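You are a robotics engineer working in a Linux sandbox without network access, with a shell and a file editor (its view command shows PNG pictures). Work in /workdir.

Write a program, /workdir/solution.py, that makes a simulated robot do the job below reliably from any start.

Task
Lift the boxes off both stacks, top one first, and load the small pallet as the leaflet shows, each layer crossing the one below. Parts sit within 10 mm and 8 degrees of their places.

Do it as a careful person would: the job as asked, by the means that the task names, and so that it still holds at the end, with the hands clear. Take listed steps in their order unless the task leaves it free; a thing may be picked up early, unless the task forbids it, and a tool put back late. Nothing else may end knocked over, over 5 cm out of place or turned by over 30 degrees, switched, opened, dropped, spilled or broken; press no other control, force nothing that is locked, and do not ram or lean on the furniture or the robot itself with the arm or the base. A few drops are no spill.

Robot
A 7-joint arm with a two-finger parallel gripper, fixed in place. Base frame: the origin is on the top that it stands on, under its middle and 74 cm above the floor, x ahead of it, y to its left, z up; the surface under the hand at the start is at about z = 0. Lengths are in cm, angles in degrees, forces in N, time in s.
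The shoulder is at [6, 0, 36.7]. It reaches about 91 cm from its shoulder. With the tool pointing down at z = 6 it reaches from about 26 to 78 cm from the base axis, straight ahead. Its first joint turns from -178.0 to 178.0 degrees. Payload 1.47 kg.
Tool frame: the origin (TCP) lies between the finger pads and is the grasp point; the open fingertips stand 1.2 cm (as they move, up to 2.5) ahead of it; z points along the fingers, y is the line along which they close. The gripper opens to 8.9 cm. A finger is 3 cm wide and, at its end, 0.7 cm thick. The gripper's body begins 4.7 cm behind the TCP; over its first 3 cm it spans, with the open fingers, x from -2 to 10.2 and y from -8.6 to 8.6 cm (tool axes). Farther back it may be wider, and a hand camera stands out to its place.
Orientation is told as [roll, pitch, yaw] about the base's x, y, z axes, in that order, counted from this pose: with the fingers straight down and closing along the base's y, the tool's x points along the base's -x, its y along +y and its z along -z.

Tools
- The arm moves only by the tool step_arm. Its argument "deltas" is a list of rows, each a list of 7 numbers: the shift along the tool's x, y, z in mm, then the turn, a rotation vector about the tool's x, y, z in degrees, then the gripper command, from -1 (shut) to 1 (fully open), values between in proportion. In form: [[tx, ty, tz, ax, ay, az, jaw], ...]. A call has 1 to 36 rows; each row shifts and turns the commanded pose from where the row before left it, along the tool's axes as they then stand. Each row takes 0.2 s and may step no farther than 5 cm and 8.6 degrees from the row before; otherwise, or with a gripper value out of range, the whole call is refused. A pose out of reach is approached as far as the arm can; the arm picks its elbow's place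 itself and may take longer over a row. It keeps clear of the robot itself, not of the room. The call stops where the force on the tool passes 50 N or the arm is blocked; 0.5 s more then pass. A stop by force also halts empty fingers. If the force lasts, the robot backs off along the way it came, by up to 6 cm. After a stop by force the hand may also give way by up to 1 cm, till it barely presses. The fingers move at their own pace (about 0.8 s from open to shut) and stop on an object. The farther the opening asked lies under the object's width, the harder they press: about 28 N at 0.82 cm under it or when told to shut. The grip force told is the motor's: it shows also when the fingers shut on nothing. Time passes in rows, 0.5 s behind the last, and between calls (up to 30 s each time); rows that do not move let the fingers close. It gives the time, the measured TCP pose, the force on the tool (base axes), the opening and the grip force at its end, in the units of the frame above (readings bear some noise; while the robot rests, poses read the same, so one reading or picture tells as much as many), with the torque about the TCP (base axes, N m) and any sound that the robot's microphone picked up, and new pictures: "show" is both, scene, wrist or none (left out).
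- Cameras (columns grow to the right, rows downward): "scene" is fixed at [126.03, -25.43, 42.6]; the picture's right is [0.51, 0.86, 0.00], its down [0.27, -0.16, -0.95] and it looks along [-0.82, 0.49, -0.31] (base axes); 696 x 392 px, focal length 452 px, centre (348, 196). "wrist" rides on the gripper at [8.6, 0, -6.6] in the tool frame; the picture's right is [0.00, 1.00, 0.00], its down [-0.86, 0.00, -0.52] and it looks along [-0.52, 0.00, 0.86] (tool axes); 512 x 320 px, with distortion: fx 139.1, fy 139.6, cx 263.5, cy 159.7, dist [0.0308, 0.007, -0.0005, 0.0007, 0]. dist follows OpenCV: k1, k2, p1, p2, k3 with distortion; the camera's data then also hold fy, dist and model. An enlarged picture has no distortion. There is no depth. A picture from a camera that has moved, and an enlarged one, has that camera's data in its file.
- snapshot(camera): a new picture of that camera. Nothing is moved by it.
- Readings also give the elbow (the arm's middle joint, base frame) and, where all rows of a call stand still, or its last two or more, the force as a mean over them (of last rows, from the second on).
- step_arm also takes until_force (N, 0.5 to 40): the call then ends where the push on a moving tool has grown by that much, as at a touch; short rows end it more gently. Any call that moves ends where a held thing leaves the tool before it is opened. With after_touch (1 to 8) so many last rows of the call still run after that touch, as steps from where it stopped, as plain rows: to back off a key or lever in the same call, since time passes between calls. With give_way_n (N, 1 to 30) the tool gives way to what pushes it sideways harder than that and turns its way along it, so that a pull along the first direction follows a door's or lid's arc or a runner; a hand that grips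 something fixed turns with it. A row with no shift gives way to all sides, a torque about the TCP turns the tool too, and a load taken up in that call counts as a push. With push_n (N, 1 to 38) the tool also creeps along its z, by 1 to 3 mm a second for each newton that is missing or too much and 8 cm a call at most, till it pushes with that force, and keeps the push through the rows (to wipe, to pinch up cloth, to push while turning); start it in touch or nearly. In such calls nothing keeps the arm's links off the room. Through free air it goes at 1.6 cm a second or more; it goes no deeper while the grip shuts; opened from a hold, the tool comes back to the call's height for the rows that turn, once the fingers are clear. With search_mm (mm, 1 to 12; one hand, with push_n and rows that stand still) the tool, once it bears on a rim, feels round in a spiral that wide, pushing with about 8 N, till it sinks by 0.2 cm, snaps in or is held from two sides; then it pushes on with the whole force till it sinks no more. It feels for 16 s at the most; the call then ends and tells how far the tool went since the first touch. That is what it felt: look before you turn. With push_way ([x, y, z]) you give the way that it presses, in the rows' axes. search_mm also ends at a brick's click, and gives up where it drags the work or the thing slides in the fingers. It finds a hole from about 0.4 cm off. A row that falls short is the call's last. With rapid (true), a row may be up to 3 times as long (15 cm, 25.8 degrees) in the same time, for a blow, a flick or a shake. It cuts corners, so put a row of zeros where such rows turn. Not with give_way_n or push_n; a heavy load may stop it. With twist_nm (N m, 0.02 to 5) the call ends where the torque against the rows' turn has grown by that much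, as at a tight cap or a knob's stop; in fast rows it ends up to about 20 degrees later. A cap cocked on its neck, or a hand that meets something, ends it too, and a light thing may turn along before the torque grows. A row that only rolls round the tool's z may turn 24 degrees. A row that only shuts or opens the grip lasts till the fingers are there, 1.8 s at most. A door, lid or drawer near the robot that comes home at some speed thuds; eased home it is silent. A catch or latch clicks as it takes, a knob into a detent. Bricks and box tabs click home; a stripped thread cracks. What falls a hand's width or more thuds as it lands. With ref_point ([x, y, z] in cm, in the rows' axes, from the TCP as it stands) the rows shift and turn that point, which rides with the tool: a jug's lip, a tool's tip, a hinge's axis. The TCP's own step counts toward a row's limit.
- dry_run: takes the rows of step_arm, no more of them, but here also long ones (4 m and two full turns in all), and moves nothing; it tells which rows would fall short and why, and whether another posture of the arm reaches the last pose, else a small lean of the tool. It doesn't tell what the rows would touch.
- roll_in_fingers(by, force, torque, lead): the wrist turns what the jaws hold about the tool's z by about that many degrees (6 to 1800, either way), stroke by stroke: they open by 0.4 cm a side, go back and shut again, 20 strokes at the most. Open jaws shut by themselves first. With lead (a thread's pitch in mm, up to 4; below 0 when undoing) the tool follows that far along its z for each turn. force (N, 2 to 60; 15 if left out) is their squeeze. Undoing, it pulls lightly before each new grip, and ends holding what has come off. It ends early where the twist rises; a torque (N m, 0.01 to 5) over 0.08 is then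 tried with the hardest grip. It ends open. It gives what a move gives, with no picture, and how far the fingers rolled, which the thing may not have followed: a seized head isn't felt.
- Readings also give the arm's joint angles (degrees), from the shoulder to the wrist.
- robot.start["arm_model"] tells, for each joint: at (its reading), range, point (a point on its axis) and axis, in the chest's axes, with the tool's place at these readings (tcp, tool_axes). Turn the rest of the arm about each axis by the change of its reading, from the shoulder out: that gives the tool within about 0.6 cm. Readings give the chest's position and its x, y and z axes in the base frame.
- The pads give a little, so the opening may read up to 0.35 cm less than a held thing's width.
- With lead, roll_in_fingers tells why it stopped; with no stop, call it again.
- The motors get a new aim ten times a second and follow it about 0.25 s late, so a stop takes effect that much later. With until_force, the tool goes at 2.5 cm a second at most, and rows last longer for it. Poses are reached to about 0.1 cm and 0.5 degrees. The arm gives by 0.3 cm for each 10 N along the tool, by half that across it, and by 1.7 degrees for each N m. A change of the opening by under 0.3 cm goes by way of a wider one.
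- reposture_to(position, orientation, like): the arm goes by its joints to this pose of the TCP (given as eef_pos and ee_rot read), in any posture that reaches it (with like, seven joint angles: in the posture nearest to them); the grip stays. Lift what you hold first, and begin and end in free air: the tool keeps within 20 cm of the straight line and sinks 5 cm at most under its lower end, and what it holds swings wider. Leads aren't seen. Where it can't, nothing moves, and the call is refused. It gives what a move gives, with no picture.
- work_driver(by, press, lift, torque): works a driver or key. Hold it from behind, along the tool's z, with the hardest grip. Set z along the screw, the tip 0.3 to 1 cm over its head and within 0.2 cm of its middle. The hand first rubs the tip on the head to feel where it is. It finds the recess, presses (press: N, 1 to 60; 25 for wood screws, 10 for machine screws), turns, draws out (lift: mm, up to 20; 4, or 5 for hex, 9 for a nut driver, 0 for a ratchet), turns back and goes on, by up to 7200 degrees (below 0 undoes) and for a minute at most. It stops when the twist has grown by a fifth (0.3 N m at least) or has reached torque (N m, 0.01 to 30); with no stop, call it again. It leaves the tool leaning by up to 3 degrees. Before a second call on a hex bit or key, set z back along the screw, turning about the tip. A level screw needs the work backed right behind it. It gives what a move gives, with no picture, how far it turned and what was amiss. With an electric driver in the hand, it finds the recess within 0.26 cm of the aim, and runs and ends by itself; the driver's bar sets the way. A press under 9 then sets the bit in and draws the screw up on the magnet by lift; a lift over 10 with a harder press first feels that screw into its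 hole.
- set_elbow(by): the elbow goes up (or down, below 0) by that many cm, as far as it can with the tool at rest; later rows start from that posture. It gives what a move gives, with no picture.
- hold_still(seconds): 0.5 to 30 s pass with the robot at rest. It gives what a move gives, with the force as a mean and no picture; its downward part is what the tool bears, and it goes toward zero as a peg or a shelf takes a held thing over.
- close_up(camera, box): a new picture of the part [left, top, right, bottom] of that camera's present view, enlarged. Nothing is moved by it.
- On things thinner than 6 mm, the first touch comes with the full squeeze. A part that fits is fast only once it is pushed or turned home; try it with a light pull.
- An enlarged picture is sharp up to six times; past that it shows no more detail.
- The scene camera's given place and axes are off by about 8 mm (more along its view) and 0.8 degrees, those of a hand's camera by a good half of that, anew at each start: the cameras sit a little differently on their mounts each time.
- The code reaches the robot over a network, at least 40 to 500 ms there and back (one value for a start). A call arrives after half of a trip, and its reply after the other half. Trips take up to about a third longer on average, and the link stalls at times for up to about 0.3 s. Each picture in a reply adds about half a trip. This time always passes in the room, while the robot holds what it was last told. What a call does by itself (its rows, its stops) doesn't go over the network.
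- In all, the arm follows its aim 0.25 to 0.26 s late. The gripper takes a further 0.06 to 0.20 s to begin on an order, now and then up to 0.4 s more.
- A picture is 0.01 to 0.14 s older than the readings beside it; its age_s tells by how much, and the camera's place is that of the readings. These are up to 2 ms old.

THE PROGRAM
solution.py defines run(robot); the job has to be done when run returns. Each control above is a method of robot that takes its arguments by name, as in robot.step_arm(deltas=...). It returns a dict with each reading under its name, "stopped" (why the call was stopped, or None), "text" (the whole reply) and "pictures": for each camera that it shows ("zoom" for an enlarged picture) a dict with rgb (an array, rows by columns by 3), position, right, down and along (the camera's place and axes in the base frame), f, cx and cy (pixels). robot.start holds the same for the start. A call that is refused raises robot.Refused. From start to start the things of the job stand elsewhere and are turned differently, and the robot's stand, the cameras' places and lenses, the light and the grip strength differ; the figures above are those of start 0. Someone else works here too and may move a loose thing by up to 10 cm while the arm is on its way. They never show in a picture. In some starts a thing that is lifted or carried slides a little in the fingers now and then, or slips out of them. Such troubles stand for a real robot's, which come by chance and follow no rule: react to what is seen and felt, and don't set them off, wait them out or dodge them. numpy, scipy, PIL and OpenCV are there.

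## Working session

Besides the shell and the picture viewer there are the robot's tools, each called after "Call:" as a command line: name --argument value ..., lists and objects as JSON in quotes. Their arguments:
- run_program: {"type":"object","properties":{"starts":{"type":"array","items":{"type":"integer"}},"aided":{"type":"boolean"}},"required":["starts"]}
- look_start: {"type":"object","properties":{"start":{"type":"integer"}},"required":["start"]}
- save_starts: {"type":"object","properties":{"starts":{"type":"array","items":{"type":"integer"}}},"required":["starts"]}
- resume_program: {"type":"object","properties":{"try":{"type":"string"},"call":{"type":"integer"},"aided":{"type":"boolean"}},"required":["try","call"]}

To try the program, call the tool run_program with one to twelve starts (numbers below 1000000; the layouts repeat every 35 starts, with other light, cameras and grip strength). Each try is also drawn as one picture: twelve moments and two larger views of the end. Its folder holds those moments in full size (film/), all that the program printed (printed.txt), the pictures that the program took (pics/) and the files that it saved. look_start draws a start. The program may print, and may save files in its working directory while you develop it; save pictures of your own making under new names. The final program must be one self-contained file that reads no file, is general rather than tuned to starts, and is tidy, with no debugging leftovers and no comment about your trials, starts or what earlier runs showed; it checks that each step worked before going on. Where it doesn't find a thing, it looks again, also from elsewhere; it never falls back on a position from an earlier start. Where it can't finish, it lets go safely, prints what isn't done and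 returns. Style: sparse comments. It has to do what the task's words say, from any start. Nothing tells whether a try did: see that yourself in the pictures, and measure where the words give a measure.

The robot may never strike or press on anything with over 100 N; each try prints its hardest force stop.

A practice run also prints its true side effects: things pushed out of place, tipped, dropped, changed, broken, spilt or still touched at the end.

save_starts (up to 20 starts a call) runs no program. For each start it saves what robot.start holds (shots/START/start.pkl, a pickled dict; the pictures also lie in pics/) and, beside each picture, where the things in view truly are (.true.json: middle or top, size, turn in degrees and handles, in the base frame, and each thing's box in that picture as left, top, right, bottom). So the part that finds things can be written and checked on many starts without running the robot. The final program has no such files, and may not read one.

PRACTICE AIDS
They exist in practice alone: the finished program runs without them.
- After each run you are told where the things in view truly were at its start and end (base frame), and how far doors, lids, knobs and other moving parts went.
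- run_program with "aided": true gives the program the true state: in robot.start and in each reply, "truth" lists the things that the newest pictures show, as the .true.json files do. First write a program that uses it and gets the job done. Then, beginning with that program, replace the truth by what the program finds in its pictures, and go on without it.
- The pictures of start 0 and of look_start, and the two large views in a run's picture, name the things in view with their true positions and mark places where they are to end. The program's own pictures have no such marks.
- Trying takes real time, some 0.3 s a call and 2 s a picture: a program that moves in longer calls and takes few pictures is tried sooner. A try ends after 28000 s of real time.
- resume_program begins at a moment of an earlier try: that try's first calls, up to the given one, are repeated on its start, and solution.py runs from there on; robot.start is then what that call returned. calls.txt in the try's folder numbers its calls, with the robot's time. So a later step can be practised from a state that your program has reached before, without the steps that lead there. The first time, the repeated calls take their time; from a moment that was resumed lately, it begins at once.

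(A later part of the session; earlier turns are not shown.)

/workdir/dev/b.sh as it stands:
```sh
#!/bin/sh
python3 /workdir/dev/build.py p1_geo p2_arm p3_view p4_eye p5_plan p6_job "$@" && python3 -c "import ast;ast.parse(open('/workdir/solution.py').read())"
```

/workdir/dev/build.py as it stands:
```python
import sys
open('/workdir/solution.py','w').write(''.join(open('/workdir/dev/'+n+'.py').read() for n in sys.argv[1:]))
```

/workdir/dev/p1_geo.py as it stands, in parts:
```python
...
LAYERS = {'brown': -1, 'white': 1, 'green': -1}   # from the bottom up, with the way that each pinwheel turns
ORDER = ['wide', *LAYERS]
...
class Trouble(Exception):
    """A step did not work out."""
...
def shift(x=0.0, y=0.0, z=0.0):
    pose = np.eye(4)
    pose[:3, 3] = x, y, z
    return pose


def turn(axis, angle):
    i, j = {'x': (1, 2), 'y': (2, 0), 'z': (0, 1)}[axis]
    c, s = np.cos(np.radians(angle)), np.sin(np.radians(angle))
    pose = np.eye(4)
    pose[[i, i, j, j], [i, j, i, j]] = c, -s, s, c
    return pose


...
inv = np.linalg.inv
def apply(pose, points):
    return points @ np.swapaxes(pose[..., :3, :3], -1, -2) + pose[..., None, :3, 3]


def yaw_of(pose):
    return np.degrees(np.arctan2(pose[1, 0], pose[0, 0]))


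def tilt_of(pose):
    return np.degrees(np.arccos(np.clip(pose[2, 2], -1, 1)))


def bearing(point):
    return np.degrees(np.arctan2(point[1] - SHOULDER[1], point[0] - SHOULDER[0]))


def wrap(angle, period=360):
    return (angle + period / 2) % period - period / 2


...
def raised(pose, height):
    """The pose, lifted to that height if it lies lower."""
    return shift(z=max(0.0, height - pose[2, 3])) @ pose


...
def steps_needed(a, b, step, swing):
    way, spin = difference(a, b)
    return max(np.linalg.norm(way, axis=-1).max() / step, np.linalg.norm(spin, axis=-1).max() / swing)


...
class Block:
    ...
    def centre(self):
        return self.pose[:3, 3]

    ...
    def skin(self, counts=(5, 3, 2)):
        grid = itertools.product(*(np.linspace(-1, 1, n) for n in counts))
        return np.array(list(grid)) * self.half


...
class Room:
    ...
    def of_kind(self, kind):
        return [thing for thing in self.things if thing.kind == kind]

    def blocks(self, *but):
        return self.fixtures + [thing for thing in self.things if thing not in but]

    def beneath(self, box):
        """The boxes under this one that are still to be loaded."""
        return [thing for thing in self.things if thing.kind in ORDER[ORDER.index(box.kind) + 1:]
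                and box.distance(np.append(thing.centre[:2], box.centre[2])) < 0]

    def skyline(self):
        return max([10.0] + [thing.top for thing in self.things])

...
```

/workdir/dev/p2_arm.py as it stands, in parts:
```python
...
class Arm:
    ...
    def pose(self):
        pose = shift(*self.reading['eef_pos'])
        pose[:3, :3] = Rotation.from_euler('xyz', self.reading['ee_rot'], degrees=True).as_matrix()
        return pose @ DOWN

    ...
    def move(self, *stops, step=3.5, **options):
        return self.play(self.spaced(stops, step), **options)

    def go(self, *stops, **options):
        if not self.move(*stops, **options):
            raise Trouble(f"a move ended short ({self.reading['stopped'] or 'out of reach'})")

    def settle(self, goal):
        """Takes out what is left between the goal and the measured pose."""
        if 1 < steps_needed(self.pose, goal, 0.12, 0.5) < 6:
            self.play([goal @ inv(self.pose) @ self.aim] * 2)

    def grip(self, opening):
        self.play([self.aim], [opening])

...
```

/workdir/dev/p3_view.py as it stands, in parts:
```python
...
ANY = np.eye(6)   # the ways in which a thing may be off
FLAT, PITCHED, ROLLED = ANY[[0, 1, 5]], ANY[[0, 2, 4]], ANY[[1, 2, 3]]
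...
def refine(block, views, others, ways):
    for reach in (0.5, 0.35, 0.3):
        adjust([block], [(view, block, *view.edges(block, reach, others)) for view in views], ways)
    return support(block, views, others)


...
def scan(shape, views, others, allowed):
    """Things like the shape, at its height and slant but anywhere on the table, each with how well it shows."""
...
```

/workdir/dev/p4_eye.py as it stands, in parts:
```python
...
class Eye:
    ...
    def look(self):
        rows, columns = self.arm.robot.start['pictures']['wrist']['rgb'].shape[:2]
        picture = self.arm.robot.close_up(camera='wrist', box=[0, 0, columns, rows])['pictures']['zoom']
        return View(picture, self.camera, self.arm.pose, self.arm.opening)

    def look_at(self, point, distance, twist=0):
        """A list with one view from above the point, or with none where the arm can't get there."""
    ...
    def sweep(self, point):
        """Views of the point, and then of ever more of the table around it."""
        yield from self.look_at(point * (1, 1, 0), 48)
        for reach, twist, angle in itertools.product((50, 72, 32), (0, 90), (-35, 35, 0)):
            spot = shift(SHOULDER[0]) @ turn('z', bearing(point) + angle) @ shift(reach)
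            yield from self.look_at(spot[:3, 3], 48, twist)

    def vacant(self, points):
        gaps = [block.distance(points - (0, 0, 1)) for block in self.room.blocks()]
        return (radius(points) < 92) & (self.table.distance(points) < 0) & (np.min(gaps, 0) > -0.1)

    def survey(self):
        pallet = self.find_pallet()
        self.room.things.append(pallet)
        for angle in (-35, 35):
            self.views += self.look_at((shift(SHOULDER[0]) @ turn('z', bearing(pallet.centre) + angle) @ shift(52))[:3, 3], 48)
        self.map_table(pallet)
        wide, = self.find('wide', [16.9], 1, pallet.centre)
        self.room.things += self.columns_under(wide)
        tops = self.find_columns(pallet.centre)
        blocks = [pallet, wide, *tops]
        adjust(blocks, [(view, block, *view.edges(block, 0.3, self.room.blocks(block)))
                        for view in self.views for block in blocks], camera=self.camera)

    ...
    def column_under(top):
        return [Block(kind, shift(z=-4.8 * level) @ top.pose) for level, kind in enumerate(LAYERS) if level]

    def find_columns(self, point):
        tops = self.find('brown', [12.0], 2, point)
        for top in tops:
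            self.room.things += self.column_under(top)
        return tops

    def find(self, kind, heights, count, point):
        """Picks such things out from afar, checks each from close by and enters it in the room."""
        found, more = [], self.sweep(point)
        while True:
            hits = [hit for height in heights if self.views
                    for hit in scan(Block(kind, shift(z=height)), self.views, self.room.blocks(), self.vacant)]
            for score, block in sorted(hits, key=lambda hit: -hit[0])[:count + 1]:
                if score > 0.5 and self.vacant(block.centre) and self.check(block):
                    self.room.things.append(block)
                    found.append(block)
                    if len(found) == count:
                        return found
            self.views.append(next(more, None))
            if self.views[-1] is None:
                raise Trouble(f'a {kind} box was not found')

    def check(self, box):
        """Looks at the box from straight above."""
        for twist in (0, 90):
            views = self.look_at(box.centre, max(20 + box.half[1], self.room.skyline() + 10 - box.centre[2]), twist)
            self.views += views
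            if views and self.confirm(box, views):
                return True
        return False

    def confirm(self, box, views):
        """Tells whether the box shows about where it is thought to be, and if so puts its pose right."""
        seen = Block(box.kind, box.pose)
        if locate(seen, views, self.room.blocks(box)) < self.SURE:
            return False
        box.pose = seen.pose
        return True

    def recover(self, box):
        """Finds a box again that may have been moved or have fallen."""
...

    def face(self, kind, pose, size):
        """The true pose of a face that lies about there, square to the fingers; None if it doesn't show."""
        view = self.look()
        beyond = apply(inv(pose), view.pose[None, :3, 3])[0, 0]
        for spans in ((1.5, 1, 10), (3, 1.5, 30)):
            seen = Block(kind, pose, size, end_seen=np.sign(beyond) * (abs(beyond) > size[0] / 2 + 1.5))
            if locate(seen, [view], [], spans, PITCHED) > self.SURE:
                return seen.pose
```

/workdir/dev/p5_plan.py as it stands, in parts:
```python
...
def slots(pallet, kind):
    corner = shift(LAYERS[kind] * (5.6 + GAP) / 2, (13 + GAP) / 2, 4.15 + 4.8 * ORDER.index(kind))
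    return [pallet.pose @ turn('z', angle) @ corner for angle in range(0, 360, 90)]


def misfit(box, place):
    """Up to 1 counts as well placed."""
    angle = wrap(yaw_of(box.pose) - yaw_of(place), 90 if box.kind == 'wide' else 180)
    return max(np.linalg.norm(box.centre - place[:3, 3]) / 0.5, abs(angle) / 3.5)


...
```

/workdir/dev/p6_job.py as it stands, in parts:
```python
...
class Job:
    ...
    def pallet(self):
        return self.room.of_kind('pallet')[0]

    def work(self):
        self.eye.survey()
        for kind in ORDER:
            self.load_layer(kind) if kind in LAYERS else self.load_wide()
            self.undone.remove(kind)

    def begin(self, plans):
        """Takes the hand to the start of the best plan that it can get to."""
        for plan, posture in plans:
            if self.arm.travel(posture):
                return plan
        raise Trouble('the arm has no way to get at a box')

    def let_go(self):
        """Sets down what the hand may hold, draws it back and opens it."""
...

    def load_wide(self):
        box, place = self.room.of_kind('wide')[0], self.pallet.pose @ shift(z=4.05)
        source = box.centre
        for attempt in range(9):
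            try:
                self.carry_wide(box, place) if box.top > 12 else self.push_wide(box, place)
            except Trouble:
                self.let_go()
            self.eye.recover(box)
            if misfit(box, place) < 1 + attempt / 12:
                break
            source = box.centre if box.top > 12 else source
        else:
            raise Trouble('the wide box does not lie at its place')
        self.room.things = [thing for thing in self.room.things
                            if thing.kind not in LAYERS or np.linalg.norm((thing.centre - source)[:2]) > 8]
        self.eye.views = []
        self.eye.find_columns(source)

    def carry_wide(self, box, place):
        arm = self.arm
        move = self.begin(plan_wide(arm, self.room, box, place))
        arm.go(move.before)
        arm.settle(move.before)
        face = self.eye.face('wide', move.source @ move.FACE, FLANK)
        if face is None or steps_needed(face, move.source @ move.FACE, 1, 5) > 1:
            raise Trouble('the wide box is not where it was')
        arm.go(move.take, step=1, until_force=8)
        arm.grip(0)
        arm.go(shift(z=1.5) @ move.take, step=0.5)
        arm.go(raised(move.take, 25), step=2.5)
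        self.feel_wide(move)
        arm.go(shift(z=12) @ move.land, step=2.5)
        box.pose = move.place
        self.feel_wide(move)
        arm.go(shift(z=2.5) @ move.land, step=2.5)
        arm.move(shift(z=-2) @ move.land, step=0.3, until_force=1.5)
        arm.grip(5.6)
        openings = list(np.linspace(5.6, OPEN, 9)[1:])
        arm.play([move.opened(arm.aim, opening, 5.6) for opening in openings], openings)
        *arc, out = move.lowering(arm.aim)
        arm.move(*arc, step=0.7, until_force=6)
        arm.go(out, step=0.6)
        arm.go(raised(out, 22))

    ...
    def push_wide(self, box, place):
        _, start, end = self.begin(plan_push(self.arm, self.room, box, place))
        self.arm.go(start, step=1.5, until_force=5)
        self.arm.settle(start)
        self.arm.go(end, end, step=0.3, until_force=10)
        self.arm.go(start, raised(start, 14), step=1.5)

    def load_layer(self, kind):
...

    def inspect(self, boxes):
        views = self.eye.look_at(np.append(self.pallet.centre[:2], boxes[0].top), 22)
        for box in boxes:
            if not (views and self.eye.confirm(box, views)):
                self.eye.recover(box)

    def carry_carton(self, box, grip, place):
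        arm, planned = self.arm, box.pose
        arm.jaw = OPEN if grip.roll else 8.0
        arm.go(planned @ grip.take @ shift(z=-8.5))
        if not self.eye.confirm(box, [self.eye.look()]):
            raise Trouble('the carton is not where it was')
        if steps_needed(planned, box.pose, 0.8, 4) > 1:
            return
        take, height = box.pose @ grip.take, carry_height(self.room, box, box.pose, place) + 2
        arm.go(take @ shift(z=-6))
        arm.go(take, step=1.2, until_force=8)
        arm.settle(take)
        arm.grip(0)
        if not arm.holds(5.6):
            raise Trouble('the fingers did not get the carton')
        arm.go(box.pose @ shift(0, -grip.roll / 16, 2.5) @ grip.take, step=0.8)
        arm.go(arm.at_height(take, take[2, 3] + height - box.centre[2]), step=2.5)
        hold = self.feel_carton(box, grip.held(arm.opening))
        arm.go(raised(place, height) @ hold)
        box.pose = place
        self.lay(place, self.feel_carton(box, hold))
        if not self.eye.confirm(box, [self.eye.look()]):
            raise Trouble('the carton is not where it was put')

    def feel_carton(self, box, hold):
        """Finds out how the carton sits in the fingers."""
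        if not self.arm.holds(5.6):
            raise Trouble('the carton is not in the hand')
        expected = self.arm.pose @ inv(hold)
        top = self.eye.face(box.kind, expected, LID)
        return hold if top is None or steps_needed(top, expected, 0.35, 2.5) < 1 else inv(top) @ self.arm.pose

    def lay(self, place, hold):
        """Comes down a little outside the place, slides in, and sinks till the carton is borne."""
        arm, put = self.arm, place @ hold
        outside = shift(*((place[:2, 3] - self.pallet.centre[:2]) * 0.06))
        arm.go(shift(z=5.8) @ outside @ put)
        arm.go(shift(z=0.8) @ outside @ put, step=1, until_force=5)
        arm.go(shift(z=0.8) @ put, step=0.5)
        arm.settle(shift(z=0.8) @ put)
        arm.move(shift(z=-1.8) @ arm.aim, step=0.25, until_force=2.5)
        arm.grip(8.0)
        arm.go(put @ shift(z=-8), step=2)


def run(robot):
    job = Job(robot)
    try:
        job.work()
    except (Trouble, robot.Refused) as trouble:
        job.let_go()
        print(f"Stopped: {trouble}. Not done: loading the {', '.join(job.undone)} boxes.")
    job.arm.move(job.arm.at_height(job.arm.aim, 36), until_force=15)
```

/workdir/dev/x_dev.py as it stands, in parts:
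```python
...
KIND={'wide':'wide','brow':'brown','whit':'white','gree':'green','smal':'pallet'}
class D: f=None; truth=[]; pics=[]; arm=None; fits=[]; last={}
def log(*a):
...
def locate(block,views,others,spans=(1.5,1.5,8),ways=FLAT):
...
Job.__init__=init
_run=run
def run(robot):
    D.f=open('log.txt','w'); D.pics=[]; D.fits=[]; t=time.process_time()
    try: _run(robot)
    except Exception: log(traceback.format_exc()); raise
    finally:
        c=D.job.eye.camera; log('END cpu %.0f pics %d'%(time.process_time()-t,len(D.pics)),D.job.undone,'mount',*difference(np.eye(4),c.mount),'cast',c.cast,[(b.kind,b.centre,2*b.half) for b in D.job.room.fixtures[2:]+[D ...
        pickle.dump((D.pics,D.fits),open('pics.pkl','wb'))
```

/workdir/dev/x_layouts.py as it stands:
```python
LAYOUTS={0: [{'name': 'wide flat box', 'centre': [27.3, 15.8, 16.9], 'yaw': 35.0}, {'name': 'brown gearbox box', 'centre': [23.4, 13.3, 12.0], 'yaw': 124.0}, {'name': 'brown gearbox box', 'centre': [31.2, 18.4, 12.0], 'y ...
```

```bash
cd /workdir/dev; python3 - <<'E'
def sub(f,a,b):
    s=open(f).read(); assert s.count(a)==1,(f,a); open(f,'w').write(s.replace(a,b))
def between(f,a,b,new):
    s=open(f).read(); i=s.index(a); j=s.index(b,i) if b else len(s); open(f,'w').write(s[:i]+new+s[j:])
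between('p4_eye.py','    def find_columns(self, point):','    def face(self','''    def find_columns(self, point):
        tops = self.find([Block('brown', shift(z=12))], 2, point)
        for top in tops:
            self.room.things += self.column_under(top)
        return tops

    def uncover(self, point):
        """Enters the columns that the wide box has stood on."""
        self.room.things = [thing for thing in self.room.things
                            if thing.kind not in LAYERS or np.linalg.norm((thing.centre - point)[:2]) > 8]
        self.views = []
        self.find_columns(point)

    def find(self, shapes, count, point):
        """Picks things like the shapes out from afar, checks each from close by and enters it in the room."""
        found, more = [], self.sweep(point)
        while True:
            hits = [hit for shape in shapes if self.views
                    for hit in scan(shape, self.views[-8:], self.room.blocks(), self.vacant)]
            for score, block in sorted(hits, key=lambda hit: -hit[0])[:count + 1]:
                if score > 0.5 and self.vacant(block.centre) and self.check(block):
                    self.room.things.append(block)
                    found.append(block)
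                    if len(found) == count:
                        return found
            self.views.append(next(more, None))
            if self.views[-1] is None:
                raise Trouble(f'a {shapes[0].kind} box was not found')

    def look_down(self, point, distance, twist=0):
        """Two views from above the point, a little apart."""
        distance, aside = max(distance, self.room.skyline() + 10 - point[2]), 6 * turn('z', bearing(point))[:3, 1]
        return self.look_at(point + aside, distance, twist) + self.look_at(point - aside, distance, twist)

    def check(self, box):
        for twist in (0, 90):
            views = self.look_down(box.centre, 20 + box.half[1], twist)
            self.views += views
            if views and self.confirm(box, views):
                return True
        return False

    def confirm(self, box, views):
        """Tells whether the box shows about where it is thought to be, and if so puts its pose right."""
        seen, others = Block(box.kind, box.pose), self.room.blocks(box)
        score = locate(seen, views, others)
        for ways in (PITCHED, ROLLED) * (len(views) > 1 and score < 0.8):
            tilted = Block(box.kind, seen.pose)
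            locate(tilted, views, others, (2, 2, 25), ways)
            rival = refine(tilted, views, others, ANY) - 0.1
            if rival > score and steps_needed(seen.pose, tilted.pose, 1, 6) > 1:
                score, seen = rival, tilted
        if score > self.SURE:
            box.pose = seen.pose
        return score > self.SURE

    def recover(self, box):
        """Finds a box again that may have been moved or have fallen."""
        self.views = []
        if self.check(box):
            return
        below = self.room.beneath(box)
        self.room.things.remove(box)
        floors = {0.0} | {round(thing.top, 1) for thing in self.room.things if not self.room.covered(thing)}
        try:
            seen, = self.find([Block(box.kind, shift(z=floor + box.half[2])) for floor in floors], 1, box.centre)
            self.room.things.remove(seen)
        finally:
            self.room.things.append(box)
        if abs(seen.top - box.top) < 1 and np.linalg.norm(seen.centre - box.centre) > 3 and box.centre[2] > 3:
            for thing in below:
                thing.pose = seen.pose @ inv(box.pose) @ thing.pose
        box.pose = seen.pose

''')
sub('p4_eye.py',"wide, = self.find('wide', [16.9], 1, pallet.centre)","wide, = self.find([Block('wide', shift(z=16.9))], 1, pallet.centre)")
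sub('p1_geo.py','''    def skyline(self):''','''    def covered(self, thing):
        above = apply(thing.pose, thing.skin((3, 3, 1)) * 0.7 + (0, 0, 2 * thing.half[2] + 1))
        return (self.distance(above) < 0).all()

    def skyline(self):''')
sub('p5_plan.py',"abs(angle) / 3.5)","abs(angle) / 3.5, tilt_of(box.pose) / 6)")
between('p6_job.py','    def work(self):','    def begin','''    def work(self):
        self.eye.survey()
        source = self.load_wide()
        self.undone.remove('wide')
        self.eye.uncover(source)
        for kind in LAYERS:
            self.load_layer(kind)
            self.undone.remove(kind)

''')
between('p6_job.py','    def load_wide(self):','    def carry_wide','''    def load_wide(self):
        """Gives the place that the wide box came from."""
        box, place = self.room.of_kind('wide')[0], self.pallet.pose @ shift(z=4.05)
        source = box.centre
        for attempt in range(9):
            try:
                self.carry_wide(box, place) if box.top > 12 else self.push_wide(box, place)
            except Trouble:
                self.let_go()
            self.eye.recover(box)
            if misfit(box, place) < 1 + attempt / 12:
                return source
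            source = box.centre if box.top > 12 else source
        raise Trouble('the wide box does not lie at its place')

''')
sub('p6_job.py','''                self.let_go()
                self.eye.recover(box)
        raise''','''                self.let_go()
                self.eye.recover(box)
                self.inspect([other for other in boxes if other is not box and self.pallet.distance(other.centre * (1, 1, 0)) < 3])
        raise''')
between('p6_job.py','    def inspect(self','    def carry_carton','''    def inspect(self, boxes):
        views = self.eye.look_down(np.append(self.pallet.centre[:2], boxes[0].top), 22) if boxes else []
        for box in boxes:
            if not (views and self.eye.confirm(box, views)):
                self.eye.recover(box)

''')
between('p6_job.py','''        arm.go(raised(place, height) @ hold)''','    def feel_carton','''        outward, source = (place - self.pallet.pose)[:2, 3], box.pose
        for goal, outside in ((place, 0.06 * outward), (place, 0.2 * outward), (source, (0, 0))):
            arm.go(raised(goal, height) @ hold)
            box.pose = goal
            hold = self.feel_carton(box, hold)
            if self.lay(goal @ hold, shift(*outside)):
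                break
            arm.go(raised(arm.aim, height + hold[2, 3]), step=1.5)
        if goal is source or not self.eye.confirm(box, [self.eye.look()]):
            raise Trouble('the carton did not get to its place')

''')
between('p6_job.py','    def lay(self','def run(','''    def lay(self, put, outside):
        """Comes down a little outside the place, slides in, and lets go once the carton is borne there."""
        arm, low = self.arm, shift(z=0.8) @ put
        arm.go(shift(z=5) @ outside @ low)
        if not (arm.move(outside @ low, step=1, until_force=5) and arm.move(low, step=0.5, until_force=12)):
            return False
        arm.settle(low)
        if arm.move(shift(z=-3) @ arm.aim, step=0.25, until_force=2.5):
            return False
        arm.grip(8.0)
        arm.go(put @ shift(z=-8), step=2)
        return True


''')
E
./b.sh x_dev && OMP_NUM_THREADS=1 python3 t_plan.py 3
```

```text
3 5s W n135 d1.6 s0 t24 h90 g2.9 radio 31 | ++-+
```

Call:
run_program --starts '[141,145,150,156]' --aided true

```text
start 141: the program crashed; ended at 36 s after 16 calls; force stops 0; side effects: none; picture: runs/018_start141/film.png
truly, at the start (base frame, cm): wide flat box middle [7.4, -38.3, 16.9], turned -3.0 degrees; brown gearbox box middle [2.8, -37.9, 12.0], turned 86.0 degrees; brown gearbox box middle [12.1, -38.6, 12.0], turned 85.0 degrees; brown gearbox box middle [56.1, -22.4, 12.0], turned -43.0 degrees; brown gearbox box middle [53.5, -40.5, 12.0], turned -61.0 degrees; white coupling box middle [2.7, -37.7, 7.2], turned 86.0 degrees; white coupling box middle [12.1, -38.4, 7.2], turned 86.0 degrees; white coupling box middle [56.4, -22.5, 7.2], turned -43.0 degrees; white coupling box middle [53.3, -40.4,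 7.2], turned -62.0 degrees; green filter box middle [2.7, -37.9, 2.4], turned 85.0 degrees; green filter box middle [12.2, -38.8, 2.4], turned 85.0 degrees; green filter box middle [56.3, -22.6, 2.4], turned -43.0 degrees; green filter box middle [53.3, -40.2, 2.4], turned -60.0 degrees
truly, at the end (base frame, cm): wide flat box middle [7.4, -38.3, 16.9], turned -3.0 degrees; brown gearbox box middle [2.8, -37.9, 12.0], turned 86.0 degrees; brown gearbox box middle [12.1, -38.6, 12.0], turned 85.0 degrees; brown gearbox box middle [56.1, -22.4, 12.0], turned -43.0 degrees; brown gearbox box middle [53.5, -40.5, 12.0], turned -61.0 degrees; white coupling box middle [2.7, -37.7, 7.2], turned 86.0 degrees; white coupling box middle [12.1, -38.4, 7.2], turned 86.0 degrees; white coupling box middle [56.4, -22.5, 7.2], turned -43.0 degrees; white coupling box middle [53.3, -40.4, 7.2], turned -62.0 degrees; green filter box middle [2.7, -37.9, 2.4], turned 85.0 degrees; green filter box middle [12.2, -38.8, 2.4], turned 85.0 degrees; green filter box middle [56.3, -22.6, 2.4], turned -43.0 degrees; green filter box middle [53.3, -40.2, 2.4], turned -60.0 degrees
Traceback (most recent call last):
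  File "solution.py", line 1289, in run
    try: _run(robot)
         ~~~~^^^^^^^
  File "solution.py", line 1208, in run
    job.work()
    ~~~~~~~~^^
  File "solution.py", line 1031, in work
    self.eye.survey()
    ~~~~~~~~~~~~~~~^^
  File "solution.py", line 1253, in g
    try: return f(self,*a,**k)
                ~^^^^^^^^^^^^^
  File "solution.py", line 665, in survey
    wide, = self.find([Block('wide', shift(z=16.9))], 1, pallet.centre)
            ~~~~~~~~~^^^^^^^^^^^^^^^^^^^^^^^^^^^^^^^^^^^^^^^^^^^^^^^^^^
  File "solution.py", line 1253, in g
    try: return f(self,*a,**k)
                ~^^^^^^^^^^^^^
  File "solution.py", line 749, in find
    if score > 0.5 and self.vacant(block.centre) and self.check(block):
                                                     ~~~~~~~~~~^^^^^^^
  File "solution.py", line 767, in check
    if views and self.confirm(box, views):
                 ~~~~~~~~~~~~^^^^^^^^^^^^
  File "solution.py", line 775, in confirm
    for ways in (PITCHED, ROLLED) * (len(views) > 1 and score < 0.8):
                ~~~~~~~~~~~~~~~~~~^~~~~~~~~~~~~~~~~~~~~~~~~~~~~~~~~~
TypeError: can't multiply sequence by non-int of type 'numpy.bool'

start 145: the program crashed; ended at 35 s after 16 calls; force stops 0; side effects: none; picture: runs/018_start145/film.png
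truly, at the start (base frame, cm): wide flat box middle [25.2, -18.8, 16.9], turned 67.0 degrees; brown gearbox box middle [23.3, -23.0, 12.0], turned 157.0 degrees; brown gearbox box middle [27.1, -14.5, 12.0], turned 155.0 degrees; brown gearbox box middle [52.1, 23.5, 12.0], turned 75.0 degrees; brown gearbox box middle [66.6, 14.7, 12.0], turned 85.0 degrees; white coupling box middle [23.1, -23.1, 7.2], turned 157.0 degrees; white coupling box middle [26.9, -14.4, 7.2], turned 156.0 degrees; white coupling box middle [52.1, 23.8, 7.2], turned 75.0 degrees; white coupling box middle [66.6, 14.6, 7.2], turned 85.0 degrees; green filter box middle [23.3, -23.1, 2.4], turned 156.0 degrees; green filter box middle [27.3, -14.4, 2.4], turned 155.0 degrees; green filter box middle [52.1, 23.8, 2.4], turned 75.0 degrees; green filter box middle [66.5, 14.4, 2.4], turned 86.0 degrees
truly, at the end (base frame, cm): wide flat box middle [25.2, -18.8, 16.9], turned 67.0 degrees; brown gearbox box middle [23.3, -23.0, 12.0], turned 157.0 degrees; brown gearbox box middle [27.1, -14.5, 12.0], turned 155.0 degrees; brown gearbox box middle [52.1, 23.5, 12.0], turned 75.0 degrees; brown gearbox box middle [66.6, 14.7, 12.0], turned 85.0 degrees; white coupling box middle [23.1, -23.1, 7.2], turned 157.0 degrees; white coupling box middle [26.9, -14.4, 7.2], turned 156.0 degrees; white coupling box middle [52.1, 23.8, 7.2], turned 75.0 degrees; white coupling box middle [66.6, 14.6, 7.2], turned 85.0 degrees; green filter box middle [23.3, -23.1, 2.4], turned 156.0 degrees; green filter box middle [27.3, -14.4, 2.4], turned 155.0 degrees; green filter box middle [52.1, 23.8, 2.4], turned 75.0 degrees; green filter box middle [66.5, 14.4, 2.4], turned 86.0 degrees
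Traceback (most recent call last):
  File "solution.py", line 1289, in run
    try: _run(robot)
         ~~~~^^^^^^^
  File "solution.py", line 1208, in run
    job.work()
    ~~~~~~~~^^
  File "solution.py", line 1031, in work
    self.eye.survey()
    ~~~~~~~~~~~~~~~^^
  File "solution.py", line 1253, in g
    try: return f(self,*a,**k)
                ~^^^^^^^^^^^^^
  File "solution.py", line 665, in survey
    wide, = self.find([Block('wide', shift(z=16.9))], 1, pallet.centre)
            ~~~~~~~~~^^^^^^^^^^^^^^^^^^^^^^^^^^^^^^^^^^^^^^^^^^^^^^^^^^
  File "solution.py", line 1253, in g
    try: return f(self,*a,**k)
                ~^^^^^^^^^^^^^
  File "solution.py", line 749, in find
    if score > 0.5 and self.vacant(block.centre) and self.check(block):
                                                     ~~~~~~~~~~^^^^^^^
  File "solution.py", line 767, in check
    if views and self.confirm(box, views):
                 ~~~~~~~~~~~~^^^^^^^^^^^^
  File "solution.py", line 775, in confirm
    for ways in (PITCHED, ROLLED) * (len(views) > 1 and score < 0.8):
                ~~~~~~~~~~~~~~~~~~^~~~~~~~~~~~~~~~~~~~~~~~~~~~~~~~~~
TypeError: can't multiply sequence by non-int of type 'numpy.bool'

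start 150: the program crashed; ended at 32 s after 16 calls; force stops 0; side effects: none; picture: runs/018_start150/film.png
truly, at the start (base frame, cm): wide flat box middle [25.9, -16.9, 16.9], turned 14.0 degrees; brown gearbox box middle [21.3, -17.9, 12.0], turned 104.0 degrees; brown gearbox box middle [30.4, -15.8, 12.0], turned 103.0 degrees; brown gearbox box middle [50.6, 19.4, 12.0], turned 157.0 degrees; brown gearbox box middle [65.3, 25.9, 12.0], turned 147.0 degrees; white coupling box middle [21.2, -17.8, 7.2], turned 104.0 degrees; white coupling box middle [30.4, -15.6, 7.2], turned 104.0 degrees; white coupling box middle [50.3, 19.3, 7.2], turned 157.0 degrees; white coupling box middle [65.5, 25.9, 7.2], turned 146.0 degrees; green filter box middle [21.2, -18.0, 2.4], turned 103.0 degrees; green filter box middle [30.6, -15.9, 2.4], turned 102.0 degrees; green filter box middle [50.4, 19.4, 2.4], turned 157.0 degrees; green filter box middle [65.7, 25.7, 2.4], turned 148.0 degrees
truly, at the end (base frame, cm): wide flat box middle [25.9, -16.9, 16.9], turned 14.0 degrees; brown gearbox box middle [21.3, -17.9, 12.0], turned 104.0 degrees; brown gearbox box middle [30.4, -15.8, 12.0], turned 103.0 degrees; brown gearbox box middle [50.6, 19.4, 12.0], turned 157.0 degrees; brown gearbox box middle [65.3, 25.9, 12.0], turned 147.0 degrees; white coupling box middle [21.2, -17.8, 7.2], turned 104.0 degrees; white coupling box middle [30.4, -15.6, 7.2], turned 104.0 degrees; white coupling box middle [50.3, 19.3, 7.2], turned 157.0 degrees; white coupling box middle [65.5, 25.9, 7.2], turned 146.0 degrees; green filter box middle [21.2, -18.0, 2.4], turned 103.0 degrees; green filter box middle [30.6, -15.9, 2.4], turned 102.0 degrees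; green filter box middle [50.4, 19.4, 2.4], turned 157.0 degrees; green filter box middle [65.7, 25.7, 2.4], turned 148.0 degrees
Traceback (most recent call last):
  File "solution.py", line 1289, in run
    try: _run(robot)
         ~~~~^^^^^^^
  File "solution.py", line 1208, in run
    job.work()
    ~~~~~~~~^^
  File "solution.py", line 1031, in work
    self.eye.survey()
    ~~~~~~~~~~~~~~~^^
  File "solution.py", line 1253, in g
    try: return f(self,*a,**k)
                ~^^^^^^^^^^^^^
  File "solution.py", line 665, in survey
    wide, = self.find([Block('wide', shift(z=16.9))], 1, pallet.centre)
            ~~~~~~~~~^^^^^^^^^^^^^^^^^^^^^^^^^^^^^^^^^^^^^^^^^^^^^^^^^^
  File "solution.py", line 1253, in g
    try: return f(self,*a,**k)
                ~^^^^^^^^^^^^^
  File "solution.py", line 749, in find
    if score > 0.5 and self.vacant(block.centre) and self.check(block):
                                                     ~~~~~~~~~~^^^^^^^
  File "solution.py", line 767, in check
    if views and self.confirm(box, views):
                 ~~~~~~~~~~~~^^^^^^^^^^^^
  File "solution.py", line 775, in confirm
    for ways in (PITCHED, ROLLED) * (len(views) > 1 and score < 0.8):
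                ~~~~~~~~~~~~~~~~~~^~~~~~~~~~~~~~~~~~~~~~~~~~~~~~~~~~
TypeError: can't multiply sequence by non-int of type 'numpy.bool'

start 156: the program crashed; ended at 43 s after 16 calls; force stops 0; side effects: none; picture: runs/018_start156/film.png
truly, at the start (base frame, cm): wide flat box middle [31.0, 15.7, 16.9], turned 101.0 degrees; brown gearbox box middle [31.8, 11.1, 12.0], turned -169.0 degrees; brown gearbox box middle [30.2, 20.3, 12.0], turned -170.0 degrees; brown gearbox box middle [14.8, 55.8, 12.0], turned -31.0 degrees; brown gearbox box middle [29.8, 73.8, 12.0], turned -34.0 degrees; white coupling box middle [31.7, 11.0, 7.2], turned -169.0 degrees; white coupling box middle [29.9, 20.3, 7.2], turned -169.0 degrees; white coupling box middle [15.1, 55.8, 7.2], turned -32.0 degrees; white coupling box middle [29.6, 73.8, 7.2], turned -35.0 degrees; green filter box middle [31.8, 11.0, 2.4], turned -170.0 degrees; green filter box middle [30.3, 20.5, 2.4], turned -171.0 degrees; green filter box middle [15.1, 55.7, 2.4], turned -31.0 degrees; green filter box middle [29.5, 74.0, 2.4], turned -33.0 degrees; small pallet middle [23.0, 37.0, 1.6], turned 90.0 degrees
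truly, at the end (base frame, cm): wide flat box middle [31.0, 15.7, 16.9], turned 101.0 degrees; brown gearbox box middle [31.8, 11.1, 12.0], turned -169.0 degrees; brown gearbox box middle [30.2, 20.3, 12.0], turned -170.0 degrees; brown gearbox box middle [14.8, 55.8, 12.0], turned -31.0 degrees; brown gearbox box middle [29.8, 73.8, 12.0], turned -34.0 degrees; white coupling box middle [31.7, 11.0, 7.2], turned -169.0 degrees; white coupling box middle [29.9, 20.3, 7.2], turned -169.0 degrees; white coupling box middle [15.1, 55.8, 7.2], turned -32.0 degrees; white coupling box middle [29.6, 73.8, 7.2], turned -35.0 degrees; green filter box middle [31.8, 11.0, 2.4], turned -170.0 degrees; green filter box middle [30.3, 20.5, 2.4], turned -171.0 degrees; green filter box middle [15.1, 55.7, 2.4], turned -31.0 degrees; green filter box middle [29.5, 74.0, 2.4], turned -33.0 degrees
Traceback (most recent call last):
  File "solution.py", line 1289, in run
    try: _run(robot)
         ~~~~^^^^^^^
  File "solution.py", line 1208, in run
    job.work()
    ~~~~~~~~^^
  File "solution.py", line 1031, in work
    self.eye.survey()
    ~~~~~~~~~~~~~~~^^
  File "solution.py", line 1253, in g
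    try: return f(self,*a,**k)
                ~^^^^^^^^^^^^^
  File "solution.py", line 665, in survey
    wide, = self.find([Block('wide', shift(z=16.9))], 1, pallet.centre)
            ~~~~~~~~~^^^^^^^^^^^^^^^^^^^^^^^^^^^^^^^^^^^^^^^^^^^^^^^^^^
  File "solution.py", line 1253, in g
    try: return f(self,*a,**k)
                ~^^^^^^^^^^^^^
  File "solution.py", line 749, in find
    if score > 0.5 and self.vacant(block.centre) and self.check(block):
                                                     ~~~~~~~~~~^^^^^^^
  File "solution.py", line 767, in check
    if views and self.confirm(box, views):
                 ~~~~~~~~~~~~^^^^^^^^^^^^
  File "solution.py", line 775, in confirm
    for ways in (PITCHED, ROLLED) * (len(views) > 1 and score < 0.8):
                ~~~~~~~~~~~~~~~~~~^~~~~~~~~~~~~~~~~~~~~~~~~~~~~~~~~~
TypeError: can't multiply sequence by non-int of type 'numpy.bool'
```

```bash
cd /workdir/dev; python3 - <<'E'
def sub(f,a,b):
    s=open(f).read(); assert s.count(a)==1,(f,a); open(f,'w').write(s.replace(a,b))
sub('p4_eye.py',"for ways in (PITCHED, ROLLED) * (len(views) > 1 and score < 0.8):","for ways in (PITCHED, ROLLED) if len(views) > 1 and score < 0.8 else ():")
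sub('x_dev.py',"except Exception: log(traceback.format_exc()); raise","except Exception as e: log(traceback.format_exc()); print('CRASH',repr(e)[:100])")
E
./b.sh x_dev
```

```text
(no output)
```

Call:
run_program --starts '[141,145]' --aided true

```text
start 141: the program ran to its end; ended at 511 s after 303 calls; force stops 0; side effects: none; picture: runs/019_start141/film.png
truly, at the start (base frame, cm): wide flat box middle [7.4, -38.3, 16.9], turned -3.0 degrees; brown gearbox box middle [2.8, -37.9, 12.0], turned 86.0 degrees; brown gearbox box middle [12.1, -38.6, 12.0], turned 85.0 degrees; brown gearbox box middle [56.1, -22.4, 12.0], turned -43.0 degrees; brown gearbox box middle [53.5, -40.5, 12.0], turned -61.0 degrees; white coupling box middle [2.7, -37.7, 7.2], turned 86.0 degrees; white coupling box middle [12.1, -38.4, 7.2], turned 86.0 degrees; white coupling box middle [56.4, -22.5, 7.2], turned -43.0 degrees; white coupling box middle [53.3, -40.4, 7.2], turned -62.0 degrees; green filter box middle [2.7, -37.9, 2.4], turned 85.0 degrees; green filter box middle [12.2, -38.8, 2.4], turned 85.0 degrees; green filter box middle [56.3, -22.6, 2.4], turned -43.0 degrees; green filter box middle [53.3, -40.2, 2.4], turned -60.0 degrees
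truly, at the end (base frame, cm): wide flat box middle [31.8, -27.6, 5.6], turned 90.0 degrees; brown gearbox box middle [35.1, -34.9, 10.4], turned -180.0 degrees; brown gearbox box middle [25.2, -31.3, 10.4], turned 90.0 degrees; brown gearbox box middle [38.7, -25.0, 10.4], turned -90.0 degrees; brown gearbox box middle [29.0, -21.4, 10.4], turned 0.0 degrees; white coupling box middle [28.9, -35.0, 15.2], turned -180.0 degrees; white coupling box middle [25.2, -25.0, 15.2], turned 90.0 degrees; white coupling box middle [38.7, -31.2, 15.2], turned -90.0 degrees; white coupling box middle [34.9, -21.4, 15.2], turned 0.0 degrees; green filter box middle [35.0, -34.8, 20.0], turned -180.0 degrees; green filter box middle [25.2, -31.2, 20.0], turned 90.0 degrees; green filter box middle [38.7, -25.0, 20.0], turned -90.0 degrees; green filter box middle [29.0, -21.4, 20.0], turned 0.0 degrees; small pallet middle [32.0, -28.2, 1.6], turned 0.0 degrees

start 145: the program ran to its end; ended at 452 s after 295 calls; force stops 0; side effects: none; picture: runs/019_start145/film.png
truly, at the start (base frame, cm): wide flat box middle [25.2, -18.8, 16.9], turned 67.0 degrees; brown gearbox box middle [23.3, -23.0, 12.0], turned 157.0 degrees; brown gearbox box middle [27.1, -14.5, 12.0], turned 155.0 degrees; brown gearbox box middle [52.1, 23.5, 12.0], turned 75.0 degrees; brown gearbox box middle [66.6, 14.7, 12.0], turned 85.0 degrees; white coupling box middle [23.1, -23.1, 7.2], turned 157.0 degrees; white coupling box middle [26.9, -14.4, 7.2], turned 156.0 degrees; white coupling box middle [52.1, 23.8, 7.2], turned 75.0 degrees; white coupling box middle [66.6, 14.6, 7.2], turned 85.0 degrees; green filter box middle [23.3, -23.1, 2.4], turned 156.0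 degrees; green filter box middle [27.3, -14.4, 2.4], turned 155.0 degrees; green filter box middle [52.1, 23.8, 2.4], turned 75.0 degrees; green filter box middle [66.5, 14.4, 2.4], turned 86.0 degrees
truly, at the end (base frame, cm): wide flat box middle [42.2, 3.0, 5.6], turned 135.0 degrees; brown gearbox box middle [39.7, -4.0, 10.4], turned -45.0 degrees; brown gearbox box middle [35.5, 5.5, 10.4], turned -135.0 degrees; brown gearbox box middle [49.3, 0.4, 10.4], turned 45.0 degrees; brown gearbox box middle [45.0, 9.9, 10.4], turned 135.0 degrees; white coupling box middle [39.9, 10.0, 15.2], turned -135.0 degrees; white coupling box middle [45.1, -4.0, 15.2], turned 45.0 degrees; white coupling box middle [49.4, 5.6, 15.2], turned 135.0 degrees; green filter box middle [39.8, -4.2, 20.0], turned -45.0 degrees; green filter box middle [35.5, 5.6, 20.0], turned -135.0 degrees; green filter box middle [49.3, 0.4, 20.0], turned 45.0 degrees; green filter box middle [45.0, 9.7, 20.0], turned 135.0 degrees; small pallet middle [42.5, 2.7, 1.6], turned 45.0 degrees
```

```bash
cd /workdir; ls runs/019_start141; for r in runs/019_*; do echo $r; grep -E "!!|stop:|refused|END|Trace|recover|push" $r/log.txt | cut -c1-260; done; cat runs/019_start141/printed.txt | head
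```

```text
calls.txt
film
film.png
log.txt
pics
pics.pkl
printed.txt
solution.py
runs/019_start141
92 recover 
98       refused it found no way there; nothing moved [-54. -21.  -2. 133.  -1.  65.   1.] [-88. -44.   0. 133.   0.  76.  -0.] [  7. -31.  48.]
100       refused it found no way there; nothing moved [-72. -32.  -1. 133.  -0.  70.   0.] [-88. -44.   0. 133.   0.  76.  -0.] [  7. -31.  48.]
100       refused it found no way there; nothing moved [-72. -32.  -1. 133.  -0.  70.   0.] [-80. -38.  -0. 133.  -0.  73.   0.] [ 12. -33.  45.]
100       refused it found no way there; nothing moved [-72. -32.  -1. 133.  -0.  70.   0.] [-88. -44.   0. 133.   0.  76.  -0.] [  7. -31.  48.]
100       refused it found no way there; nothing moved [-72. -32.  -1. 133.  -0.  70.   0.] [-80. -38.  -0. 133.  -0.  73.   0.] [ 12. -33.  45.]
102       refused it found no way there; nothing moved [-73. -35.  -2. 133.  -1.  72.   1.] [-80. -38.  -0. 133.  -0.  73.   0.] [ 12. -33.  45.]
102       refused it found no way there; nothing moved [-73. -35.  -2. 133.  -1.  72.   1.] [-88. -44.   0. 133.   0.  76.  -0.] [  7. -31.  48.]
102       refused it found no way there; nothing moved [-73. -35.  -2. 133.  -1.  72.   1.] [-81. -40.  -1. 133.  -1.  74.   1.] [ 11. -33.  46.]
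102       refused it found no way there; nothing moved [-73. -35.  -2. 133.  -1.  72.   1.] [-77. -37.  -2. 133.  -1.  73.   1.] [ 12. -33.  45.]
102       refused it found no way there; nothing moved [-73. -35.  -2. 133.  -1.  72.   1.] [-88. -44.   0. 133.   0.  76.  -0.] [  7. -31.  48.]
102       refused it found no way there; nothing moved [-73. -35.  -2. 133.  -1.  72.   1.] [-81. -40.  -1. 133.  -1.  74.   1.] [ 11. -33.  46.]
102       refused it found no way there; nothing moved [-73. -35.  -2. 133.  -1.  72.   1.] [-77. -37.  -2. 133.  -1.  73.   1.] [ 12. -33.  45.]
110       refused it found no way there; nothing moved [-91. -44.  16. 153.  15.  55. -12.] [-90. -42.   0. 154.   0.  54.  -0.] [  6. -33.  35.]
511 END cpu 27 pics 76 [] mount [ 0.19 -0.23  0.48] [ 0.06  0.05 -0.43] cast [-0.06  0.07] [('leaflet', array([53.26,  1.56, 13.3 ]), array([42. , 30.5,  0.4])), ('wall', array([31.78, 32.89,  0.  ]), array([240.,  10., 130.])), ('table', array([ 29.38, -11.61
runs/019_start145
84 recover 
452 END cpu 27 pics 76 [] mount [0.26 0.13 0.04] [ 0.03 -0.23  0.1 ] cast [-0.03  0.06] [('leaflet', array([37.12, 42.86, 13.3 ]), array([42. , 30.5,  0.4])), ('wall', array([-0.33, 45.09,  0.  ]), array([240.,  10., 130.])), ('table', array([29.89, 13.08,  6.
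```

View /workdir/runs/019_start145/film.png

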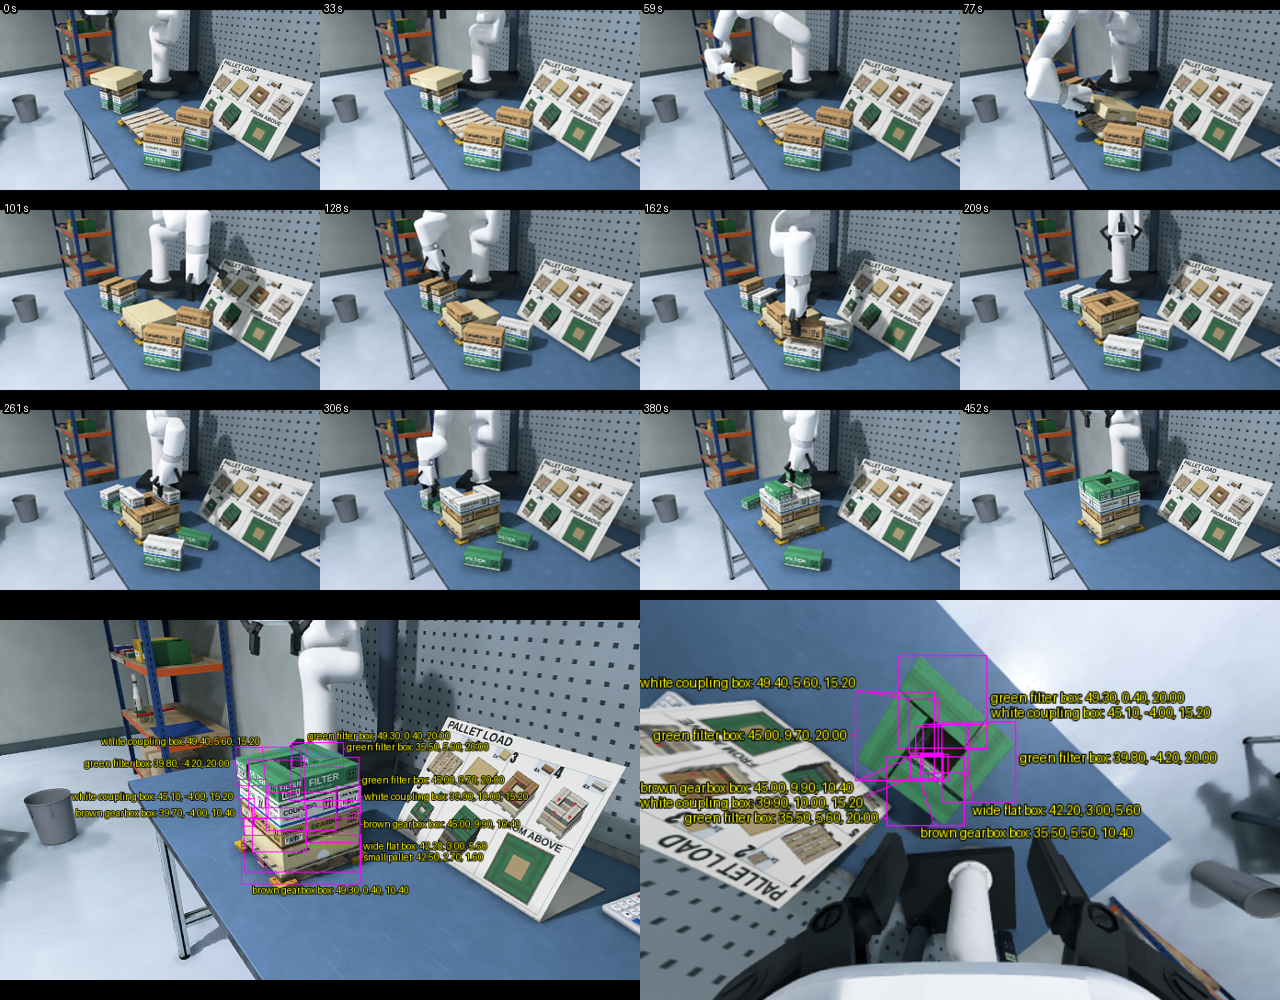

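```bash
cd /workdir/dev; python3 - <<'E'
def sub(f,a,b):
    s=open(f).read(); assert s.count(a)==1,(f,a); open(f,'w').write(s.replace(a,b))
sub('x_dev.py',"    finally:\n","""    finally:
        try: verdict(robot)
        except Exception as e: log('no verdict',repr(e))
""")
sub('x_dev.py',"_run=run\n","""def verdict(robot):
    T={}
    for src in [p[3] for p in D.pics[:8]]+[robot.snapshot(camera='scene').get('truth',[])]:
        for t in src:
            if 'pallet' in t['name'][:12] and 'leaf' not in t['name']: T['pallet']=t
    if not T: return
    pal=Block('pallet',shift(*T['pallet']['centre'])@turn('z',T['pallet']['yaw'])); out=[]
    S=robot.snapshot(camera='scene').get('truth',[])+robot.snapshot(camera='wrist').get('truth',[])
    for kind in ORDER:
        places=[pal.pose@shift(z=4.05)] if kind=='wide' else [s@shift(-LAYERS[kind]*0.125,-0.125) for s in slots(pal,kind)]
        seen=[t for t in S if KIND.get(t['name'][:4])==kind]; es=[]
        for p in places:
            t=min(seen,key=lambda t:np.linalg.norm(t['centre']-p[:3,3]),default=None)
            es.append('-' if t is None else '%.2f/%.0f'%(np.linalg.norm((t['centre']-p[:3,3])[:2])+max(0,abs(t['centre'][2]-p[2,3])-.3),abs(wrap(t['yaw']-yaw_of(p),90 if kind=='wide' else 180))+t['tilt']))
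        out.append(kind[0]+' '+' '.join(es))
    log('VERDICT pallet',(D.job.pallet.centre-pal.centre)[:2],' | '.join(out))
_run=run
""")
E
cat > g.sh <<'E'
#!/bin/sh
for r in /workdir/runs/$1*; do echo "== $(basename $r) refused $(grep -c refused $r/log.txt) carries $(grep -c ' carry_carton ' $r/log.txt) $(cat $r/printed.txt | head -2)"; grep -E "!!|stop:|END|Trace|push_wide|VERDICT" $r/log.txt | sed 's/ mount.*//' | cut -c1-${2:-200} | head -${3:-14}; done
E
chmod +x g.sh; OMP_NUM_THREADS=1 python3 t_plan.py 6 11 22 28 29; grep -E "wide" ../runs/019_start141/log.txt | cut -c1-160; python3 - <<'E'
exec(open('/workdir/dev/x_layouts.py').read())
for t in LAYOUTS[6]: print(t['name'],t['centre'],t['yaw'])
E
```

```text
6 7s W n131 d2.6 s20 t24 h90 g2.8 radio 43 | ++-+ | b r82 o0 p-0 R26 | b r27 o4.5 p-0 R0 | w r82 o0 p-0 R26 | green NONE r82
11 5s W n90 d2.6 s38 t24 h90 g2.2 radio 41 | ++++ | b r83 o0 p15 R26 | w r83 o0 p15 R29 | g r83 o1.8 p15 R29
22 5s W n128 d1.6 s0 t24 h90 g3.2 radio 48 | ++++ | b r82 o1.8 p30 R19 | w r82 o0 p-0 R26 | g r82 o0 p-0 R29
28 6s W n332 d2.6 s0 t33 h90 g3.2 radio 25 | ++-+ | b r82 o0 p-0 R-26 | b r21 o-3 p-15 R14 | w r82 o0 p-0 R-26 | w r21 o-1.8 p-30 R8 | g r82 o3 p15 R-26 | g r21 o-1.8 p-30 R8
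29 6s W n260 d2.6 s20 t24 h90 g2.8 radio 48 | ++-+ | b r82 o0 p-0 R-26 | w r82 o0 p-0 R-29 | g r82 o0 p-0 R-32
22     scan<find wide pic [0, 1, 2, 3, 4, 5] sup 0.92 moved [ 0.27 -0.01  0.  ] [0. 0. 1.] | [  7.23 -38.47  16.9 ]
34     confirm<check wide pic [6, 7] sup 0.95 moved [-0.05 -0.08  0.  ] [ 0.  0. -0.] | err 0.14 [-0.11 -0.09  0.  ] yaw -0.3 tilt 0/0
49 load_wide 
49 carry_wide 
56    wide plan depth 1.6 tilt 24 skew 0 heading 90 [-114.   44.  -32.  101.   61.  131.  110.]
59     face<carry_wide wide pic [12] sup 0.94 moved [0.17 0.   0.1 ] [-0.  0.  0.] | err 0.22 [-0.21  0.05  0.  ] yaw -0.5 tilt 0/0
68     face<feel_wide wide pic [13] sup 0.89 moved [ 0.13 -0.   -0.05] [0. 1. 0.] | err 0.16 [-0.04 -0.15  0.04] yaw -0.5 tilt 0/0
73     face<feel_wide wide pic [14] sup 0.94 moved [ 0.27  0.   -0.  ] [-0.  1. -0.] | err 0.13 [-0.08 -0.11  0.02] yaw -1.1 tilt 24/24
98     confirm<check wide pic [15, 16] sup 0.97 moved [0.36 0.24 0.  ] [ 0.  0. -0.] | err 0.21 [-0.13 -0.16 -0.  ] yaw -0.1 tilt 0/0Traceback (most recent call last):
  File "<stdin>", line 1, in <module>
  File "<string>", line 2, in <module>
NameError: name 'np' is not defined
```

```bash
cd /workdir/dev; ./b.sh x_dev
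```

```text
(no output)
```

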